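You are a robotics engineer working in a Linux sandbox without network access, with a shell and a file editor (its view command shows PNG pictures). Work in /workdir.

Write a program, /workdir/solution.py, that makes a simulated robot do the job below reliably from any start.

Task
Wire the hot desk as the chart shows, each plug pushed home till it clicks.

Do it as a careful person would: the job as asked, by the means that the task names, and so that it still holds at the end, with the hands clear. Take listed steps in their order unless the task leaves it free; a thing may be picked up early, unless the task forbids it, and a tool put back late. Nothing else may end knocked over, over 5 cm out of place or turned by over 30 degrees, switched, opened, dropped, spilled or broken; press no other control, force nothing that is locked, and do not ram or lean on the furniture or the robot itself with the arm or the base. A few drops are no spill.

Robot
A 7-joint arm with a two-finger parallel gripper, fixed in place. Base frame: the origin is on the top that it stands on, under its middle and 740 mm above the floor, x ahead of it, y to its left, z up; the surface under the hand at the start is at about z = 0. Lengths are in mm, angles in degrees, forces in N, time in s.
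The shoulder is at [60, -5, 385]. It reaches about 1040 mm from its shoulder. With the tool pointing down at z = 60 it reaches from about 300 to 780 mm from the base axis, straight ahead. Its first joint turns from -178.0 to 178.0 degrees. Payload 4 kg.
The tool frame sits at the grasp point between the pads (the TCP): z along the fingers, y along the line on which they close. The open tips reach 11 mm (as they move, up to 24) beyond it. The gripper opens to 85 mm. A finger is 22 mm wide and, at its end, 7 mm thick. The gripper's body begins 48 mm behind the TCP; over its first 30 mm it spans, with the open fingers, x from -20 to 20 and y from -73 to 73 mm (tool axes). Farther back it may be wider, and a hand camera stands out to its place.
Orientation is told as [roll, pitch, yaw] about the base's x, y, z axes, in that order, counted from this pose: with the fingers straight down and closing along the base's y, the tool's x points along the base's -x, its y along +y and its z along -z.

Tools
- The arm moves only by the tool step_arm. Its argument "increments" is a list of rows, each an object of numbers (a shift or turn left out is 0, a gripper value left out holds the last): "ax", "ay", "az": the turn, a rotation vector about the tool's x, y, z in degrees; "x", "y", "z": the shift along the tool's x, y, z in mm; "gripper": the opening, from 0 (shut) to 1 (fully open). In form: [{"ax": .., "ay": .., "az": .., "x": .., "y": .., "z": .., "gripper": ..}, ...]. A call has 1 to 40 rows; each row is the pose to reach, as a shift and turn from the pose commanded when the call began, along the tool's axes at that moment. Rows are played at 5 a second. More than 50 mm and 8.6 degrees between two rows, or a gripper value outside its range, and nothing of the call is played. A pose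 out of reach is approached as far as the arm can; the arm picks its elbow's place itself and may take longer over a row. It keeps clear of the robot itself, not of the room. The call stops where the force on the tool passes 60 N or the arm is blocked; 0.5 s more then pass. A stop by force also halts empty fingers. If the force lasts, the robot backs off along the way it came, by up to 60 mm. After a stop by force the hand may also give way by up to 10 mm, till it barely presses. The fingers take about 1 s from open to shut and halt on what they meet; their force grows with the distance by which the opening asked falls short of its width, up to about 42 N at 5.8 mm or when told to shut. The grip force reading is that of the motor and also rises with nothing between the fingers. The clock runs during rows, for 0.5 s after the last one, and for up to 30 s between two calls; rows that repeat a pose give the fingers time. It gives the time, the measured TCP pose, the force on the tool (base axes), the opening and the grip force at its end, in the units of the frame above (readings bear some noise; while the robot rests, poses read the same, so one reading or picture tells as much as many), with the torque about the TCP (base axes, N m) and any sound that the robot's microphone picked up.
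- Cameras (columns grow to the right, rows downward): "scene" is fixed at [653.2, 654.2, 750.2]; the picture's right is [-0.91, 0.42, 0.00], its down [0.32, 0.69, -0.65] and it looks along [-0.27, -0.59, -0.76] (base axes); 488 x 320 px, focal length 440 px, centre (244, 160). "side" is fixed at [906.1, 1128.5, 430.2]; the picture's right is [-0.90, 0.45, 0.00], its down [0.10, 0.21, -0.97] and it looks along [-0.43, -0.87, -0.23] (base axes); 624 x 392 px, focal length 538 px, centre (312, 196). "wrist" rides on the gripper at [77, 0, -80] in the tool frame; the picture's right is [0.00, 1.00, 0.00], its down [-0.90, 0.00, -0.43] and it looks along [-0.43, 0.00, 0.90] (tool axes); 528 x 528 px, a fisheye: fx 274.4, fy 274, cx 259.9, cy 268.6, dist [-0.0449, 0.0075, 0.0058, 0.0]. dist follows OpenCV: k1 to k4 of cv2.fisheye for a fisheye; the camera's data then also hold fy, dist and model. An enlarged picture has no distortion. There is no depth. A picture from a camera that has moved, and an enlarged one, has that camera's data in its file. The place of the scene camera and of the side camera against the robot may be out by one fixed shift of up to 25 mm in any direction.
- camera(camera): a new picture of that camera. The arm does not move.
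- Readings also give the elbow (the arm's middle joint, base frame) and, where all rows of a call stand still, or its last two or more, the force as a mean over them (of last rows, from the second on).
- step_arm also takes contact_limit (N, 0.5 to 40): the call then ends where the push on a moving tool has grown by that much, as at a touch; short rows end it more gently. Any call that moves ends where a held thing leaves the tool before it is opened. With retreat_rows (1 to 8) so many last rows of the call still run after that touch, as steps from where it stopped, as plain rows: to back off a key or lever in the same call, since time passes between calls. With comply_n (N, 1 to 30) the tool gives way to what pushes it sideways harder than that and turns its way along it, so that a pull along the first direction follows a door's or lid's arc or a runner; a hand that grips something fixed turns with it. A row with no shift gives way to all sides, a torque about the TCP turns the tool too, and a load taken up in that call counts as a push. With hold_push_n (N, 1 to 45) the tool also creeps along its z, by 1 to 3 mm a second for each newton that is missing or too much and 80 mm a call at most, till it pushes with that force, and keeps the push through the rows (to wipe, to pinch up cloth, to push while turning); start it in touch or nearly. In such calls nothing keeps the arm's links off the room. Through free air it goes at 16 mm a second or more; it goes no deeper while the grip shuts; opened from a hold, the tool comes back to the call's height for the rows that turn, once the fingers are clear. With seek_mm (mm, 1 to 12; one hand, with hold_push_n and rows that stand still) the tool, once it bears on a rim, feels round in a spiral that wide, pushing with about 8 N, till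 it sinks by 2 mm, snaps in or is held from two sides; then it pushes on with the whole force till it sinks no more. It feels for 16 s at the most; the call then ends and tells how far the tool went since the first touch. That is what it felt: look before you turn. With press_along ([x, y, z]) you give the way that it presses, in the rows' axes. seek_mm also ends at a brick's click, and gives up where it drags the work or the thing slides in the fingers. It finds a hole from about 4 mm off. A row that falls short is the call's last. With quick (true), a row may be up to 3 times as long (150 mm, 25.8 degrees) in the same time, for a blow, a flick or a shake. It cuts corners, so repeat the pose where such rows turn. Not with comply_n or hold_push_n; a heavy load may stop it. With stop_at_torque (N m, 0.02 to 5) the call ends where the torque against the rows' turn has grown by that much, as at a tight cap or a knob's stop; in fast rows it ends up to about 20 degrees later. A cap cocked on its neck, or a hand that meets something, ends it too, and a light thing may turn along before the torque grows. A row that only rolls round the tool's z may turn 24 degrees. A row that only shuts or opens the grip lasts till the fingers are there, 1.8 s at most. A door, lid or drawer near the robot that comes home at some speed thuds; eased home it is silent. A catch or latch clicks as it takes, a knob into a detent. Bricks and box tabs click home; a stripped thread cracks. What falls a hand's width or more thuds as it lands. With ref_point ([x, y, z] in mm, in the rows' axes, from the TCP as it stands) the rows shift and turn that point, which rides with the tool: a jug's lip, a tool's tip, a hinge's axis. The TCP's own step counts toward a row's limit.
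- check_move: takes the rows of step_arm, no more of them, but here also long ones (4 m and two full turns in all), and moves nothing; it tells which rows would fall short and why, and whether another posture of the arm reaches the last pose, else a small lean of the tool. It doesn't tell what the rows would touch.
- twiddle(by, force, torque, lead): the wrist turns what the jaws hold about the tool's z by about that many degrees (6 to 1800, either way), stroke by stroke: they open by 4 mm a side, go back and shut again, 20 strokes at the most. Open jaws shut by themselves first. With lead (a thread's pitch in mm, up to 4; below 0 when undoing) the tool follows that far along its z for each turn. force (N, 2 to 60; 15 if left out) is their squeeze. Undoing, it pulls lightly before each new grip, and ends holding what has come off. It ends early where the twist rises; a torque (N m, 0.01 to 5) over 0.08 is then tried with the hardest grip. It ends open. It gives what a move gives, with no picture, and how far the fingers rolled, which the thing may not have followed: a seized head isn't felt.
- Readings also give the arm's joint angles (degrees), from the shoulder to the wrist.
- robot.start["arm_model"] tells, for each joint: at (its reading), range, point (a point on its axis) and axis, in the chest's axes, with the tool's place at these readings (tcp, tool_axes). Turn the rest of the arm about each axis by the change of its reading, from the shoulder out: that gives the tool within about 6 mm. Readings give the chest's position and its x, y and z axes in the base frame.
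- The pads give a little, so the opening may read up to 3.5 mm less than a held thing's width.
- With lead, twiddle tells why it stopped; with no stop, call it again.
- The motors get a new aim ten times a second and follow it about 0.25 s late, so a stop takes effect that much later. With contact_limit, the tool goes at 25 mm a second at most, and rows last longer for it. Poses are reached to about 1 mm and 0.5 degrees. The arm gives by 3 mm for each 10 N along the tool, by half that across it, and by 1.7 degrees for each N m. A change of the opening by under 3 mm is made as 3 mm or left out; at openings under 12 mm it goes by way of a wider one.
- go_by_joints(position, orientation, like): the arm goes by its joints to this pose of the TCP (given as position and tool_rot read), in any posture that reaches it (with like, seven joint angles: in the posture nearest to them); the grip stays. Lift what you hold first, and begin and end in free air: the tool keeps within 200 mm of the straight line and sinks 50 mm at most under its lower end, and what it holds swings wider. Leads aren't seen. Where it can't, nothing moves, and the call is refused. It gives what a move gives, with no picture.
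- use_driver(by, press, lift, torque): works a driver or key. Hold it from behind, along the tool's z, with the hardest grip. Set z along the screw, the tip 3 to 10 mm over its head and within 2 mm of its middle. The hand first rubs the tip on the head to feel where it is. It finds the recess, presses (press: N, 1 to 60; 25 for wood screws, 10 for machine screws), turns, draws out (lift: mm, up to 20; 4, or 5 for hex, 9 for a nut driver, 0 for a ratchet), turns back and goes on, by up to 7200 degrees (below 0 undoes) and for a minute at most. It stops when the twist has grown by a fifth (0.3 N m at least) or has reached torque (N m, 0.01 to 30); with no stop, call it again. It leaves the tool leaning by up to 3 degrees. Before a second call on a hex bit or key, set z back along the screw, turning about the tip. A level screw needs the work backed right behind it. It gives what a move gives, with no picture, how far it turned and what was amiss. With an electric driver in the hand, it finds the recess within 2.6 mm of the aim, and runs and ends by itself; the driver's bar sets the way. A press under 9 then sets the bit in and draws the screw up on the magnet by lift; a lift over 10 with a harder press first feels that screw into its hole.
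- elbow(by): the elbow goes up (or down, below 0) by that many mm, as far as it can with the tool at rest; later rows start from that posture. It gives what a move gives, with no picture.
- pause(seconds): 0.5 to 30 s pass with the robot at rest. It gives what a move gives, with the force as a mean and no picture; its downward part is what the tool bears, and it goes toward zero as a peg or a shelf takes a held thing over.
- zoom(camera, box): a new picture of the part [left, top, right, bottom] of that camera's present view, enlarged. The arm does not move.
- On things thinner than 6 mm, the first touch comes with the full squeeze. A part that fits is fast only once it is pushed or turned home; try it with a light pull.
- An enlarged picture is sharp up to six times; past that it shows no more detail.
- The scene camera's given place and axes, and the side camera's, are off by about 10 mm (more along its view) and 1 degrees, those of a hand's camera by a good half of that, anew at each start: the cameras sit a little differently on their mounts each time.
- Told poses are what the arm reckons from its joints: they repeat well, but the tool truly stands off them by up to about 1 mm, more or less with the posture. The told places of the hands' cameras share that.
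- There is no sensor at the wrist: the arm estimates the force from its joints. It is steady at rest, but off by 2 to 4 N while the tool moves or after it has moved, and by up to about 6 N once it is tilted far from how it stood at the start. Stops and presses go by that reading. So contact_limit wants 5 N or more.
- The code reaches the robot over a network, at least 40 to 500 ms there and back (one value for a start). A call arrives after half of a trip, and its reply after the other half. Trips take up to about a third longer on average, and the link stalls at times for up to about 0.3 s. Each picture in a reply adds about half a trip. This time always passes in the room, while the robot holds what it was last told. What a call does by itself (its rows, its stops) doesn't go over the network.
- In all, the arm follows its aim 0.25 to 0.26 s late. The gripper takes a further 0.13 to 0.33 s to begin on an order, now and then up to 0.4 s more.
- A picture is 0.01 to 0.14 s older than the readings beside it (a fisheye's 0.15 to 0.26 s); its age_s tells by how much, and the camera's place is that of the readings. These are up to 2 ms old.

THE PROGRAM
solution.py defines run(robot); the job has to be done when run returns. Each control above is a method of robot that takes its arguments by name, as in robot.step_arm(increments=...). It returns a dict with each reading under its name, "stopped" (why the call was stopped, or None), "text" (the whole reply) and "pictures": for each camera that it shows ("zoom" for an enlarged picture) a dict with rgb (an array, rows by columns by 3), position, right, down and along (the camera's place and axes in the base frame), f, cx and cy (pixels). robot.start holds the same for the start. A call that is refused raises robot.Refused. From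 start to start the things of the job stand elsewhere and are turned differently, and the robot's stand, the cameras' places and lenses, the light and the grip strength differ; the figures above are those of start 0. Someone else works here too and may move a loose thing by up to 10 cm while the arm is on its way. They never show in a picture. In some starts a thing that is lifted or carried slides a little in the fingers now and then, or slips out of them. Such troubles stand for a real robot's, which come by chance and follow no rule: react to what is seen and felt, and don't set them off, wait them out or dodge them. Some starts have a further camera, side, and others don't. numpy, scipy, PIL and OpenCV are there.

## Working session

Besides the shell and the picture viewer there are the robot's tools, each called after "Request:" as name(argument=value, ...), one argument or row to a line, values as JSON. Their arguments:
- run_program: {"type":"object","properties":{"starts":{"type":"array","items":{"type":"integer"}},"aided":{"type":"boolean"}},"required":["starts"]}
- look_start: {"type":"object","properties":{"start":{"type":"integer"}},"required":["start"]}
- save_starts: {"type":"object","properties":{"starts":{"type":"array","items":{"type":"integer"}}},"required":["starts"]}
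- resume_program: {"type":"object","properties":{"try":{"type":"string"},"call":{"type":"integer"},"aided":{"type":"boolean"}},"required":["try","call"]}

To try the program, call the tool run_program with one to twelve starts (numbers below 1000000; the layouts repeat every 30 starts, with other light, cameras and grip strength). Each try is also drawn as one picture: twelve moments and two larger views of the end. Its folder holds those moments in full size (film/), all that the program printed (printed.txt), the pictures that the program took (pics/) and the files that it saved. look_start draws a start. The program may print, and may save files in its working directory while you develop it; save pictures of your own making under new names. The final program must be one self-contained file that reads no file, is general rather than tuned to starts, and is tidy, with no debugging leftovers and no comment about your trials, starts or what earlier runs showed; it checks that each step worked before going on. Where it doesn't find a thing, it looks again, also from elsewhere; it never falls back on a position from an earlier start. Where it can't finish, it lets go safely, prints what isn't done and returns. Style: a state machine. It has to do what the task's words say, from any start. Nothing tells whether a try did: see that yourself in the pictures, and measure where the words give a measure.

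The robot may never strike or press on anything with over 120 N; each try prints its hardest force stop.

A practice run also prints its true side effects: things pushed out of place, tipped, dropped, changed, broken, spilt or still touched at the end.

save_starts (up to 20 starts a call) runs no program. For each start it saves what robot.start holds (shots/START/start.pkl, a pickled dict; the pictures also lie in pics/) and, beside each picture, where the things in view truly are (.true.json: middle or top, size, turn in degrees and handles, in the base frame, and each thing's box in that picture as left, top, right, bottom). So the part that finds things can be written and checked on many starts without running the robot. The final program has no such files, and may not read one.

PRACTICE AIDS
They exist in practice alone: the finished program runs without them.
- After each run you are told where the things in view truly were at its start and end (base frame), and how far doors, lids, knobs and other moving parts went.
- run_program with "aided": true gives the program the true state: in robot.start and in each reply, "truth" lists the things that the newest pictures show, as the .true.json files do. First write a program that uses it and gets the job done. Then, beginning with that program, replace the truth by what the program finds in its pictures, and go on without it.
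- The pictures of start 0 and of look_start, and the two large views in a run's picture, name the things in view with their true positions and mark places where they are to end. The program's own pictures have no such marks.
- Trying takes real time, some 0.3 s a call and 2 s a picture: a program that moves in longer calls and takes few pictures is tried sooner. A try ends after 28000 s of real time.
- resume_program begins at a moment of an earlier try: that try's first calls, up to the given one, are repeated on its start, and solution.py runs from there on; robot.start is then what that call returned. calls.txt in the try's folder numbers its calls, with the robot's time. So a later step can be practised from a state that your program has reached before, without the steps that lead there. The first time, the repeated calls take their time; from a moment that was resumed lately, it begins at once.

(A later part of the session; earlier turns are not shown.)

```bash
cd /workdir && ls && wc -l src/*.py && cat build.sh && cat src/a_geom.py src/b_arm.py
```

```text
__pycache__
an1.py
an2.py
an3.py
an4.py
an5.py
base.py
build.sh
cal0.pkl
dn.py
ex1.py
ex2.py
ex3.py
ex4.py
ex5.py
ex6.py
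ex7.py
ex8.py
exb.py
holds.pkl
kin.py
lg.sh
lib.py
mont.py
pics
res.sh
rows.pkl
runs
shots
show.py
solution.py
src
src_v20
src_v21
src_v22
start0
t1.py
t10.py
t11.py
t12.py
t13.py
t14.py
t15.py
t16.py
t17.py
t18.py
t19.py
t2.py
t20.py
t21.py
t22.py
t23.py
t3.py
t4.py
t5.py
t6.py
t7.py
t8.py
t9.py
v
   192 src/a_geom.py
   454 src/b_arm.py
   132 src/c_sockets.py
   314 src/d_plugs.py
    48 src/dev_collect.py
    62 src/dev_log.py
    31 src/dev_x.py
   143 src/e_plan.py
   324 src/f_desk.py
   600 src/g_job.py
  2300 total
#!/bin/bash
cd /workdir
if [ "$1" = final ]; then cat src/[a-z]_*.py | grep -v '# DEV$' > solution.py; else cat src/[a-z]_*.py src/dev_log.py $1 > solution.py; fi
python3 -m py_compile solution.py && wc -l solution.py
"""Wire the hot desk: find the sockets and the leads, then push every plug home.

Lengths are in mm and angles in degrees.  A pose is a 4 x 4 matrix in the base frame.
"""
from collections import namedtuple
from functools import lru_cache
from itertools import islice, product

import cv2
import numpy as np
from numpy.lib.stride_tricks import sliding_window_view
from scipy import ndimage
from scipy.optimize import least_squares
from scipy.spatial.transform import Rotation

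# ------------------------------------------------------------------ the job

# Sizes are (length, width, thickness); the body's edges are rounded, the nose's tip chamfered.
Kind = namedtuple("Kind", "body nose rounding chamfer")
KINDS = {
    "modular": Kind((26.0, 15.0, 13.0), (13.0, 11.7, 8.0), 2.5, 1.5),
    "usb": Kind((26.0, 16.0, 10.0), (9.0, 12.0, 4.5), 2.5, 1.0),
    "barrel": Kind((26.0, 12.0, 12.0), (10.0, 5.5, 5.5), 2.5, 2.5),
}
CORD = Kind((26.0, 5.0, 5.0), (1.0, 4.0, 4.0), 2.0, 0.5)   # a stretch of cord, taken like a plug
BOOT_LENGTH, BOOT_RADII = 10.0, (3.8, 2.6)

# The sockets stand in one row: kind, distance along the row, height over the desk.
Port = namedtuple("Port", "kind along height")
PORTS = {
    "light USB": Port("usb", 0, 24),
    "dock POWER": Port("barrel", 75, 32),
    "dock DATA": Port("modular", 120, 32),
    "dock USB": Port("usb", 165, 32),
    "panel POWER": Port("barrel", 250, 40),
    "panel DATA": Port("modular", 300, 40),
    "panel PHONE": Port("modular", 350, 40),
    "panel SPARE": Port("modular", 400, 40),
    "phone LINE": Port("modular", 502, 30),
}
HOLES = {"modular": (13.6, 9.6), "usb": (13.8, 6.3), "barrel": (7.2, 7.2)}
PLATE = (24.6, 22.6)

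# The wiring chart.
CHART = {
    "blue": ("panel DATA", "dock DATA"),
    "white": ("dock USB", "light USB"),
    "yellow": ("panel PHONE", "phone LINE"),
    "black": ("panel POWER", "dock POWER"),
}


def kind_of(colour):
    return KINDS[PORTS[CHART[colour][0]].kind]


class Setback(Exception):
    """A step did not work."""


class NoWay(Setback):
    """The arm cannot get to where it was to go."""


# ------------------------------------------------------------------ geometry

UP = np.array([0.0, 0.0, 1.0])
TOOL_DOWN = np.diag([-1.0, 1.0, -1.0])


def unit(v):
    v = np.asarray(v, float)
    return v / np.linalg.norm(v, axis=-1, keepdims=True)


def level(angle):
    """The horizontal direction at this bearing."""
    return np.array([np.cos(np.radians(angle)), np.sin(np.radians(angle)), 0.0])


def bearing(v):
    return np.degrees(np.arctan2(v[1], v[0]))


def wrap(angle):
    return (angle + 180.0) % 360.0 - 180.0


def turn(vector):
    return Rotation.from_rotvec(np.array(vector, float), degrees=True).as_matrix()


def turn_vector(matrix):
    return Rotation.from_matrix(matrix).as_rotvec(degrees=True)


def pose(place=(0, 0, 0), axes=None):
    T = np.eye(4)
    T[:3, 3] = place
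    if axes is not None:
        T[:3, :3] = axes
    return T


def frame(place, x, z):
    """The pose with this x axis, and its z axis as near to z as can be."""
    x = unit(x)
    y = unit(np.cross(z, x))
    return pose(place, np.column_stack([x, y, np.cross(x, y)]))


def inverse(T):
    return pose(-T[:3, :3].T @ T[:3, 3], T[:3, :3].T)


def place_in(T, points):
    return np.asarray(points, float) @ T[:3, :3].T + T[:3, 3]


def shifted(T, by):
    return pose(T[:3, 3] + by, T[:3, :3])


def gap(A, B):
    """Distance and angle between two poses."""
    cosine = (np.trace(A[:3, :3].T @ B[:3, :3]) - 1) / 2
    return np.linalg.norm(A[:3, 3] - B[:3, 3]), np.degrees(np.arccos(np.clip(cosine, -1, 1)))


def between(A, B, mm, degrees):
    """Evenly spaced poses from A (left out) to B."""
    distance, angle = gap(A, B)
    count = max(1, int(np.ceil(max(distance / mm, angle / degrees))))
    parts = np.arange(1, count + 1)[:, None] / count
    turns = turn(parts * turn_vector(A[:3, :3].T @ B[:3, :3]))
    places = A[:3, 3] + parts * (B[:3, 3] - A[:3, 3])
    return [pose(p, A[:3, :3] @ R) for p, R in zip(places, turns)]


def chain(keys):
    """Closely spaced poses through these."""
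    return keys[:1] + [T for A, B in zip(keys, keys[1:]) for T in between(A, B, 30, 10)]


def pose_of(reply):
    axes = Rotation.from_euler("xyz", reply["tool_rot"], degrees=True).as_matrix()
    return pose(reply["position"], axes @ TOOL_DOWN)


class View:
    """A picture with the pose of its camera (x right, y down, z along)."""

    def __init__(self, picture, correction=None):
        self.rgb = picture["rgb"]
        axes = np.column_stack([picture["right"], picture["down"], picture["along"]])
        self.told = pose(picture["position"], Rotation.from_matrix(axes).as_matrix())
        self.pose = self.told if correction is None else correction @ self.told
        self.focal = np.array([picture["f"], picture.get("fy", picture["f"])])
        self.centre = np.array([picture["cx"], picture["cy"]])
        self.fisheye = picture["dist"] if picture.get("model") == "fisheye" else None

    @property
    def eye(self):
        return self.pose[:3, 3]

    def pixels(self, points):
        p = (np.asarray(points, float) - self.eye) @ self.pose[:3, :3]
        if self.fisheye is None:
            scale = 1 / np.maximum(p[..., 2], 1e-3)
        else:
            radius = np.maximum(np.hypot(p[..., 0], p[..., 1]), 1e-9)
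            t = np.arctan2(radius, p[..., 2])
            scale = t * np.polyval([*self.fisheye[::-1], 1.0], t * t) / radius
        return self.centre + self.focal * p[..., :2] * scale[..., None]

    def shows(self, points, border=2):
        uv = self.pixels(points)
        return np.all((uv > border) & (uv < np.array(self.rgb.shape[1::-1]) - border), axis=-1)

    def colours(self, points, image=None):
        """The picture's colours at a two-dimensional array of points."""
        uv = (self.pixels(points) - 0.5).astype(np.float32)
        image = self.rgb.astype(np.float32) if image is None else image
        return cv2.remap(image, uv[..., 0], uv[..., 1], cv2.INTER_LINEAR,
                         borderMode=cv2.BORDER_REPLICATE)


def lattice(T, xs, ys):
    """Points in the x-y plane of a pose: rows follow ys, columns xs."""
    return T[:3, 3] + xs[None, :, None] * T[:3, 0] + ys[:, None, None] * T[:3, 1]


# ------------------------------------------------------------------ what must not be touched

FINGER_TIP = 24.0     # how far the nearly shut fingers reach beyond the TCP
FINGER_HALF = 11.0    # half of a finger's width
FULL_OPENING = 85.0
CORD_HEIGHT = 150.0   # the hand travels above the cords that trail over the desk
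ARCH_HEIGHT = 260.0   # and above the arches that they make over the sockets


def tip_height(tools):
    return tools[..., 2, 3] + FINGER_TIP * tools[..., 2, 2]


def backed(tool, back, up):
    return shifted(tool, up * UP - back * tool[:3, 2])


def ways_out(tool, height):
    """Poses with the finger tips at a height that lie above or behind a pose of the tool."""
    rise = max(0.0, height - tip_height(tool))
    upright = pose(tool[:3, 3], tool[:3, :3] @ turn(40 * np.cross(UP, -tool[2, :3])))
    backs = [backed(tool, share * rise, 0) for share in (0.4, 1.0, 0.0, 1.5)] + [upright]
    return [backed(T, 0, max(0.0, height - tip_height(T))) for T in backs]


def hand_balls(opening):
    """Balls (x, y, z, radius) in the tool frame that outline the hand."""
    pad = opening / 2
    finger = [(11, pad, 24), (11, pad + 7, 24), (11, pad + 7, 5), (7, pad + 14, 16),
              (7, pad + 14, 2), (11, pad + 14, -13), (13, pad + 22, -17), (13, pad + 30, -19),
              (20, 25, -48), (20, 42, -85), (14, 67, -68)]
    links = [(13, pad + 33, -25), (14, pad / 2 + 48, -45), (14, 67, -68)]
    finger += [p for a, b in zip(links, links[1:]) for p in np.linspace(a, b, 4)[:3]]
    balls = [(i * x, j * y, z, 0) for x, y, z in finger for i in (-1, 1) for j in (-1, 1)]
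    camera = [(66, -90), (90, -77), (102, -102), (79, -116)]
    balls += [(x, y, z, 0) for x, z in camera for y in (-15, 15)]
    balls += [(-54, y, z, 0) for y in (-22, 0, 22) for z in (-78, -122)]
    balls += [(68, y, -148, 16) for y in (-33, 0, 33)]
    balls += [(0, 0, z, 40) for z in (-120, -150, -185)]
    balls += [(0, 0, z, 47) for z in (-225, -265, -310)]
    return np.array(balls, float)


def body_height(tool):
    """How high the hand is over the desk, its fingers aside."""
    balls = hand_balls(30.0)
    balls = balls[balls[:, 2] < -40]
    return (place_in(tool, balls[:, :3])[:, 2] - balls[:, 3]).min()


class Room:
    """Boxes around the robot's stand, and later around what stands on the desk."""

    def __init__(self):
        self.boxes, self.row = {}, None
        base = np.eye(4)
        self.add("stand", base, (-75, 133), (-126, 214), (67, 102))
        for angle in (0, 30, 60):
            self.add(f"stand's foot {angle}", pose(axes=turn([0, 0, angle])),
                     (-88, 88), (-88, 88), (0, 67))
        self.add("arm's column", base, (8, 112), (-55, 55), (100, 430))
        self.add("stand's pole", base, (-85, -10), (122, 198), (100, 1500))

    def add(self, name, T, *spans):
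        spans = np.array(spans, float)
        self.boxes[name] = (T[:3, :3], place_in(T, spans.mean(axis=1)), np.ptp(spans, axis=1) / 2)
        self.axes, self.middles, self.halves = map(np.array, zip(*self.boxes.values()))

    def remove(self, name):
        self.boxes.pop(name, None)
        self.axes, self.middles, self.halves = map(np.array, zip(*self.boxes.values()))

    def furnish(self, row):
        """The row's frame has x along the sockets and y towards the back of the desk."""
        self.row = row
        self.add("light", row, (-24, 25), (-29, 66), (0, 25))
        for angle in (0, 45, 90, 135):
            self.add(f"light's dome {angle}", row @ pose((0, 45, 0), turn([0, 0, angle])),
                     (-18, 18), (-7.5, 7.5), (0, 70))
        self.add("dock", row, (53, 187), (-29, 54), (0, 33))
        self.add("panel", row, (226, 430), (-28, 48), (0, 41))
        self.add("panel's lid", row, (226, 430), (42, 55), (0, 64))
        self.add("top of the lid", row, (226, 430), (48, 58), (0, 86))
        self.add("phone", row, (462, 590), (-29, 120), (0, 31))
        self.add("phone's keys", row, (470, 545), (30, 120), (0, 38))
        self.add("handset", row, (545, 595), (-28, 125), (0, 68))
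        for step in range(4):
            self.add(f"chart {step}", row, (-60, 620), (80 + 22 * step, 380), (0, 73 * (step + 1)))
        self.add("low things beside", row, (-400, -108), (-240, 380), (0, 25))
        self.add("tall things beside", row, (-600, -130), (40, 380), (0, 300))
        self.add("back wall", row, (-1000, 1200), (340, 600), (0, 2000))
        self.add("side wall", row, (890, 1200), (-1000, 600), (0, 2000))

    def cord_heights(self, poses):
        """How high cords may reach under the hand at each of the poses."""
        if self.row is None:
            return np.full(len(poses), CORD_HEIGHT)
        x, y, _ = place_in(inverse(self.row), poses[:, :3, 3]).T
        return np.where((y > -60) & (x > -60) & (x < 570), ARCH_HEIGHT, CORD_HEIGHT)

    def distance(self, points):
        """Signed distance from each point to the nearest box."""
        local = np.einsum("...bi,bij->...bj", points[..., None, :] - self.middles, self.axes)
        beyond = np.abs(local) - self.halves
        outside = np.linalg.norm(np.maximum(beyond, 0), axis=-1)
        return (outside + np.minimum(beyond.max(axis=-1), 0)).min(axis=-1)

    def blocks(self, target, eye):
        """Whether a box stands in the line of sight."""
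        return self.distance(np.linspace(target + 30 * unit(eye - target), eye, 20)).min() < 0

    def hidden(self, eye, plane, xs, ys):
        """Which points of a lattice lie in or behind a box, as seen from the eye."""
        mask = np.zeros((len(ys), len(xs)), np.uint8)
        signs = np.array(list(product((-1, 1), repeat=3)))
        eye = place_in(inverse(plane), eye)
        for axes, middle, half in self.boxes.values():
            corners = place_in(inverse(plane), middle + (signs * half) @ axes.T)
            if corners[:, 2].max() > 0:
                heights = np.clip(corners[:, 2:], 0, 0.9 * eye[2])
                shadow = eye[:2] + (corners[:, :2] - eye[:2]) * eye[2] / (eye[2] - heights)
                shadow = (shadow - [xs[0], ys[0]]) / (xs[1] - xs[0])
                cv2.fillConvexPoly(mask, cv2.convexHull(shadow.astype(np.int32)), 1)
        return mask > 0

    def hand_clearance(self, poses, opening, desk=True):
        """Least free space around the hand at each of the poses."""
        poses = np.asarray(poses)
        balls = hand_balls(opening)
        points = balls[:, :3] @ poses[..., :3, :3].swapaxes(-1, -2) + poses[..., None, :3, 3]
        free = self.distance(points)
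        height = points[..., 2] + (0 if desk else 100 * (balls[:, 2] > 0))
        return (np.minimum(free, height) - balls[:, 3]).min(axis=-1)

    def arm_clearance(self, elbows, wrists):
        balls = np.stack([0.4 * SHOULDER + 0.6 * elbows, elbows, 0.67 * elbows + 0.33 * wrists,
                          0.33 * elbows + 0.67 * wrists], axis=-2)
        return (self.distance(balls) - [52, 68, 52, 48]).min(axis=-1)


# ------------------------------------------------------------------ postures of the arm

SHOULDER = np.array([60.0, 0.0, 385.0])
UPPER_ARM, FOREARM, HAND = 420.8, 314.4, 309.5
JOINT_LOW = np.array([-150.0, 3, -170, 18, -170, -110, -170])
JOINT_HIGH = np.array([150.0, 120, 170, 141, 170, 110, 170])
SWIVELS = np.radians(np.arange(-80.0, 81.0, 5.0))
WRIST_TO_TOOL = np.diag([-1.0, -1.0, 1.0])
# Changes to the posture halfway along a move that may take the hand round an obstacle.
LIFTS = [(0, -lift, 0, -lift / 2, 0, 0, 0) for lift in (0, 15, 35)]
SWERVES = [(swing, -lift, 0, -lift / 2, 0, nod, 0)
           for swing, lift, nod in product((0, -25, 25), (0, 20), (0, -40, 40))]


def about(axis, angles):
    """Rotation matrices about the y (1) or z (2) axis; the angles are in radians."""
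    i, j = (axis + 1) % 3, (axis + 2) % 3
    M = np.zeros(np.shape(angles) + (3, 3))
    M[..., axis, axis] = 1
    M[..., i, i] = M[..., j, j] = np.cos(angles)
    M[..., j, i] = np.sin(angles)
    M[..., i, j] = -M[..., j, i]
    return M


def forward(joints):
    """Tool poses, elbows and wrists for rows of joint angles."""
    q = np.radians(joints).T
    M = about(2, q[0]) @ about(1, q[1])
    elbows = SHOULDER + UPPER_ARM * M[..., 2]
    M = M @ about(2, -q[2]) @ about(1, q[3])
    wrists = elbows + FOREARM * M[..., 2]
    M = M @ about(2, -q[4]) @ about(1, q[5]) @ about(2, -q[6]) @ WRIST_TO_TOOL
    poses = np.tile(np.eye(4), (len(joints), 1, 1))
    poses[:, :3, :3], poses[:, :3, 3] = M, wrists + HAND * M[..., 2]
    return poses, elbows, wrists


def postures(T, room):
    """Joint angles that reach a pose, with a cost for each; it is infinite if they won't do."""
    wrist = T[:3, 3] - HAND * T[:3, 2] - SHOULDER
    reach = np.linalg.norm(wrist)
    if not 200 < reach < UPPER_ARM + FOREARM:
        return np.zeros((2 * len(SWIVELS), 7)), np.full(2 * len(SWIVELS), np.inf)
    line = wrist / reach
    above = unit(UP - line * line[2])
    foot = (UPPER_ARM ** 2 + reach ** 2 - FOREARM ** 2) / (2 * reach)
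    out = np.outer(np.cos(SWIVELS), above) + np.outer(np.sin(SWIVELS), np.cross(above, line))
    elbows = foot * line + np.sqrt(UPPER_ARM ** 2 - foot ** 2) * out
    q1, q2 = np.arctan2(elbows[:, 1], elbows[:, 0]), np.arccos(elbows[:, 2] / UPPER_ARM)
    M = about(2, q1) @ about(1, q2)
    fore = np.einsum("nji,nj->ni", M, unit(wrist - elbows))
    q3, q4 = -np.arctan2(fore[:, 1], fore[:, 0]), np.arccos(fore[:, 2])
    W = (M @ about(2, -q3) @ about(1, q4)).transpose(0, 2, 1) @ T[:3, :3] @ WRIST_TO_TOOL
    q5, q7 = -np.arctan2(W[:, 1, 2], W[:, 0, 2]), -np.arctan2(W[:, 2, 1], -W[:, 2, 0])
    q6 = np.arccos(np.clip(W[:, 2, 2], -1, 1))
    q = np.degrees(np.column_stack([q1, q2, q3, q4, q5, q6, q7]))
    q = np.vstack([q, wrap(q * [1, 1, 1, 1, 1, -1, 1] + [0, 0, 0, 0, 180, 0, 180])])
    margin = np.minimum(q - JOINT_LOW, JOINT_HIGH - q)
    free = np.tile(room.arm_clearance(elbows + SHOULDER, wrist + SHOULDER), 2)
    cost = (np.clip(1 - margin / [15, 15, 15, 8, 20, 12, 20], 0, 1) ** 2).sum(axis=1)
    cost += np.clip(1 - free / 100, 0, 1) ** 2 + 0.3 * np.tile(SWIVELS, 2) ** 2
    cost[(margin.min(axis=1) < 0) | (free < 20)] = np.inf
    return q, cost


def joint_path(poses, room, start=None):
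    """The cheapest continuous run of postures through the poses: (cost, joints)."""
    limit = np.array([22, 14, 22, 16, 45, 18, 45])
    q, total = postures(poses[0], room)
    if start is not None:
        change = np.abs(q - start) / limit
        total = np.where(change.max(axis=1) < 1, total + (change ** 2).sum(axis=1), np.inf)
    stages, parents = [q], []
    for T in poses[1:]:
        if not np.isfinite(total).any():
            break
        q, cost = postures(T, room)
        change = np.abs(q[:, None] - stages[-1][None]) / limit
        steps = np.where(change.max(axis=2) < 1, (change ** 2).sum(axis=2), np.inf) + total
        parents.append(steps.argmin(axis=1))
        total = steps.min(axis=1) + cost
        stages.append(q)
    index = total.argmin()
    if not np.isfinite(total[index]):
        return np.inf, None
    cost, joints = total[index], [stages[-1][index]]
    for q, parent in zip(stages[-2::-1], parents[::-1]):
        index = parent[index]
        joints.append(q[index])
    return cost, np.array(joints[::-1])


def joint_line(a, b, step=6.0):
    return np.linspace(a, b, 2 + int(np.abs(b - a).max() / step))


# ------------------------------------------------------------------ the arm

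class Arm:
    """Moves the arm, takes the hand camera's pictures and keeps the latest readings."""

    def __init__(self, robot):
        self.robot = robot
        self.room = Room()
        self.sounds = []
        self.trail = []                # the postures that the arm has gone through
        self.note(robot.start)
        self.wide = View(robot.start["pictures"]["wrist"])
        self.mount = inverse(self.pose) @ self.wide.told
        self.mount_error = np.eye(4)   # of the camera's told pose, in the tool's frame
        self.drift = np.zeros(3)       # of the camera's told place, in the base frame

    def note(self, reply):
        self.pose = pose_of(reply)
        self.joints = np.array(reply["joint angles"], float)
        self.opening = reply["gripper_width"]
        self.force = np.array(reply.get("mean force", reply["force"]), float)
        self.stopped = reply["stopped"]
        if reply.get("heard"):
            self.sounds.append(str(reply["heard"]))
        return reply

    def heard(self, sound, since):
        return any(sound in entry for entry in self.sounds[since:])

    def play(self, poses, opening=None, **options):
        """One call of step_arm through these poses, reckoned from the measured pose."""
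        rows = []
        for T in poses:
            step = inverse(self.pose) @ T
            values = [*step[:3, 3], *turn_vector(step[:3, :3])]
            rows.append(dict(zip(("x", "y", "z", "ax", "ay", "az"), map(float, values))))
            if opening is not None:
                rows[-1]["gripper"] = float(opening / FULL_OPENING)
        return self.note(self.robot.step_arm(increments=rows, **options))

    def move(self, T, mm=20.0, **options):
        """Go straight to a pose near by.  Tells whether the hand got there."""
        poses = between(self.pose, T, mm, 6.0)
        for first in range(0, len(poses), 38):
            part = poses[first:first + 38]
            self.play(part + part[-1:], **options)
            if self.stopped:
                return False
        distance, angle = gap(self.pose, T)
        return distance < 4 and angle < 2.5

    def settle(self, T):
        """Take out the small error that a move leaves."""
        for _ in range(3):
            distance, angle = gap(self.pose, T)
            if distance < 0.4 and angle < 0.3:
                return
            if not self.move(T):
                raise Setback("the hand does not reach its pose")

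    def fingers(self, opening):
        self.play([self.pose] * 5, opening)

    def go(self, joints):
        """One straight move of the joints."""
        T = forward(joints[None])[0][0]
        angles = Rotation.from_matrix(T[:3, :3] @ TOOL_DOWN).as_euler("xyz", degrees=True)
        try:
            self.note(self.robot.go_by_joints(position=T[:3, 3].tolist(),
                                              orientation=angles.tolist(), like=joints.tolist()))
        except self.robot.Refused:
            self.move(T, contact_limit=25)
        if self.stopped or gap(self.pose, T)[0] > 12:
            raise Setback(f"the arm was held up on its way ({self.stopped})")

    def follow(self, joints):
        """Go through a run of postures, in as few straight joint moves as keep to it."""
        joints = np.vstack([self.joints, joints])
        here = 0
        while here < len(joints) - 1:
            there = here + 1
            while there + 1 < len(joints) and self.keeps_to(joints[here:there + 2]):
                there += 1
            self.go(joints[there])
            self.trail.append(joints[there])
            here = there

    def is_low(self):
        return tip_height(self.pose) < CORD_HEIGHT - 15

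    def retreat(self):
        """Go back the way that the arm came, until the fingers are above the cords."""
        while self.trail and self.is_low():
            self.go(self.trail.pop())

    @staticmethod
    def keeps_to(joints):
        if np.abs(joints[-1] - joints[0]).max() > 70:
            return False
        way = np.r_[0, np.cumsum(np.linalg.norm(np.diff(joints, axis=0), axis=1))]
        straight = joints[0] + np.outer(way / max(way[-1], 1e-6), joints[-1] - joints[0])
        planned, taken = forward(joints)[0], forward(straight)[0]
        probes = np.array([[0, 0, FINGER_TIP, 1], [90, 0, -90, 1], [0, 0, -HAND, 1]]).T
        sag = min(taken[0, 2, 3], taken[-1, 2, 3]) - taken[:, 2, 3].min()
        return np.linalg.norm((planned - taken) @ probes, axis=1).max() < 14 and sag < 35

    def is_free(self, joints, over_cords):
        """Whether the hand can cross the desk through these postures."""
        poses, elbows, wrists = forward(joints)
        free = self.room.hand_clearance(poses, 40.0)
        tips = tip_height(poses)
        arm_free = self.room.arm_clearance(elbows, wrists)
        ends = np.minimum(np.arange(len(joints)), np.arange(len(joints))[::-1])
        least = self.room.cord_heights(poses) if over_cords else min(*tips[[0, -1]], CORD_HEIGHT)
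        return (np.all(free > np.minimum(min(free[0], free[-1]) - 2 + 4 * ends, 30))
                and np.all(tips > least - 15) and arm_free.min() > min(arm_free[0] - 3, 15))

    def raised(self, joints, height):
        """Postures that lift the finger tips from a posture to a height, or None."""
        T = forward(joints[None])[0][0]
        if tip_height(T) > height - 5:
            return joints[None]
        for out in ways_out(T, height):
            poses = chain([T, out])
            free = self.room.hand_clearance(poses, 30.0)
            path = joint_path(poses, self.room, joints)[1]
            if path is not None and free.min() > min(free[0] - 2, 15):
                return path
        return None

    def route(self, goal, over_cords, bends):
        """Postures that take the hand to a posture, or None; the way may bend in its middle."""
        heights = (CORD_HEIGHT, ARCH_HEIGHT, 330, 420) if over_cords else (230, CORD_HEIGHT, 80, 0)
        for height in heights:
            out, back = self.raised(self.joints, height), self.raised(goal, height)
            if out is None or back is None:
                continue
            for bend in bends:
                middle = np.clip((out[-1] + back[-1]) / 2 + bend, JOINT_LOW, JOINT_HIGH)
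                across = np.vstack([joint_line(out[-1], middle), joint_line(middle, back[-1])])
                if self.is_free(across, over_cords):
                    return np.vstack([out, across, back[::-1], goal])
        return None

    def travel(self, goals):
        """Take the hand to the first of these postures that it can get to."""
        for bends, over_cords, goal in product((LIFTS, SWERVES), (True, False), goals):
            joints = self.route(goal, over_cords, bends)
            if joints is not None:
                return self.follow(joints)
        if not (len(goals) and self.trail and self.is_low()):
            raise NoWay("no free way for the arm")
        self.retreat()
        return self.travel(goals)

    def visit(self, choices, near=None):
        """Take the hand to one of many poses, in a posture close to the joint angles near.

        The poses come in lists, the best list first.
        """
        near = self.joints if near is None else near
        options = []
        for rank, poses in enumerate(choices):
            for T in poses if len(options) <= 12 else ():
                q, cost = postures(T, self.room)
                if np.isfinite(cost).any() and self.room.hand_clearance(T, 40.0) > 25:
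                    cost = cost + np.linalg.norm(q - near, axis=1) / 120 + 0.7 * rank
                    options += [(cost[i], q[i]) for i in np.argsort(cost)[:2] if cost[i] < np.inf]
        self.travel([q for _, q in sorted(options, key=lambda option: option[0])[:10]])

    def hover(self, place, near=None):
        """Take the fingers to a place high over the desk, pointing whichever way suits."""
        ways = [-UP] + [unit(k * level(a) - UP) for k in (0.8, 3) for a in range(0, 360, 60)]
        self.visit([[frame(place, np.cross(level(a), way), way)
                     for way in ways for a in range(0, 360, 45)]], near)

    def aim(self, target, outwards, distance, above_axis, headings=range(0, 360, 20), near=None):
        """Put the camera at a distance from a target, which shows so many degrees over its axis.

        The outward directions come in order of preference.  Headings are the allowed bearings
        of the picture's top.
        """
        to_tool = pose(axes=turn([-above_axis, 0, 0])) @ inverse(self.mount)
        self.visit([[frame(target + distance * out, np.cross(level(top), out), -out) @ to_tool
                     for top in headings if not self.room.blocks(target, target + distance * out)]
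                    for out in unit(outwards)], near)
        self.rest()

    def try_aim(self, *look):
        """Aim the camera if there is a way to; tells whether there was."""
        try:
            self.aim(*look)
        except NoWay:
            return False
        return True

    def rest(self):
        self.note(self.robot.pause(seconds=0.6))

    def correction(self):
        """Takes the camera's told pose to its true one, with the hand where it is now."""
        return self.pose @ self.mount_error @ inverse(shifted(self.pose, self.drift))

    def zoom(self, target, radius):
        """An enlarged picture of what lies within a radius of a target."""
        self.wide.pose = self.pose @ self.mount_error @ self.mount
        size = np.array(self.wide.rgb.shape[1::-1])
        angle = np.arctan2(radius, np.linalg.norm(target - self.wide.eye))
        half = np.clip(self.wide.focal[0] * angle, size[0] / 12, size[0] / 3)
        middle = np.clip(self.wide.pixels(target), half + 1, size - half - 1)
        reply = self.robot.zoom(camera="wrist", box=[*map(float, middle - half),
                                                     *map(float, middle + half)])
        view = View(reply["pictures"]["zoom"], self.correction())
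        view.hand = self.pose
        return view
```

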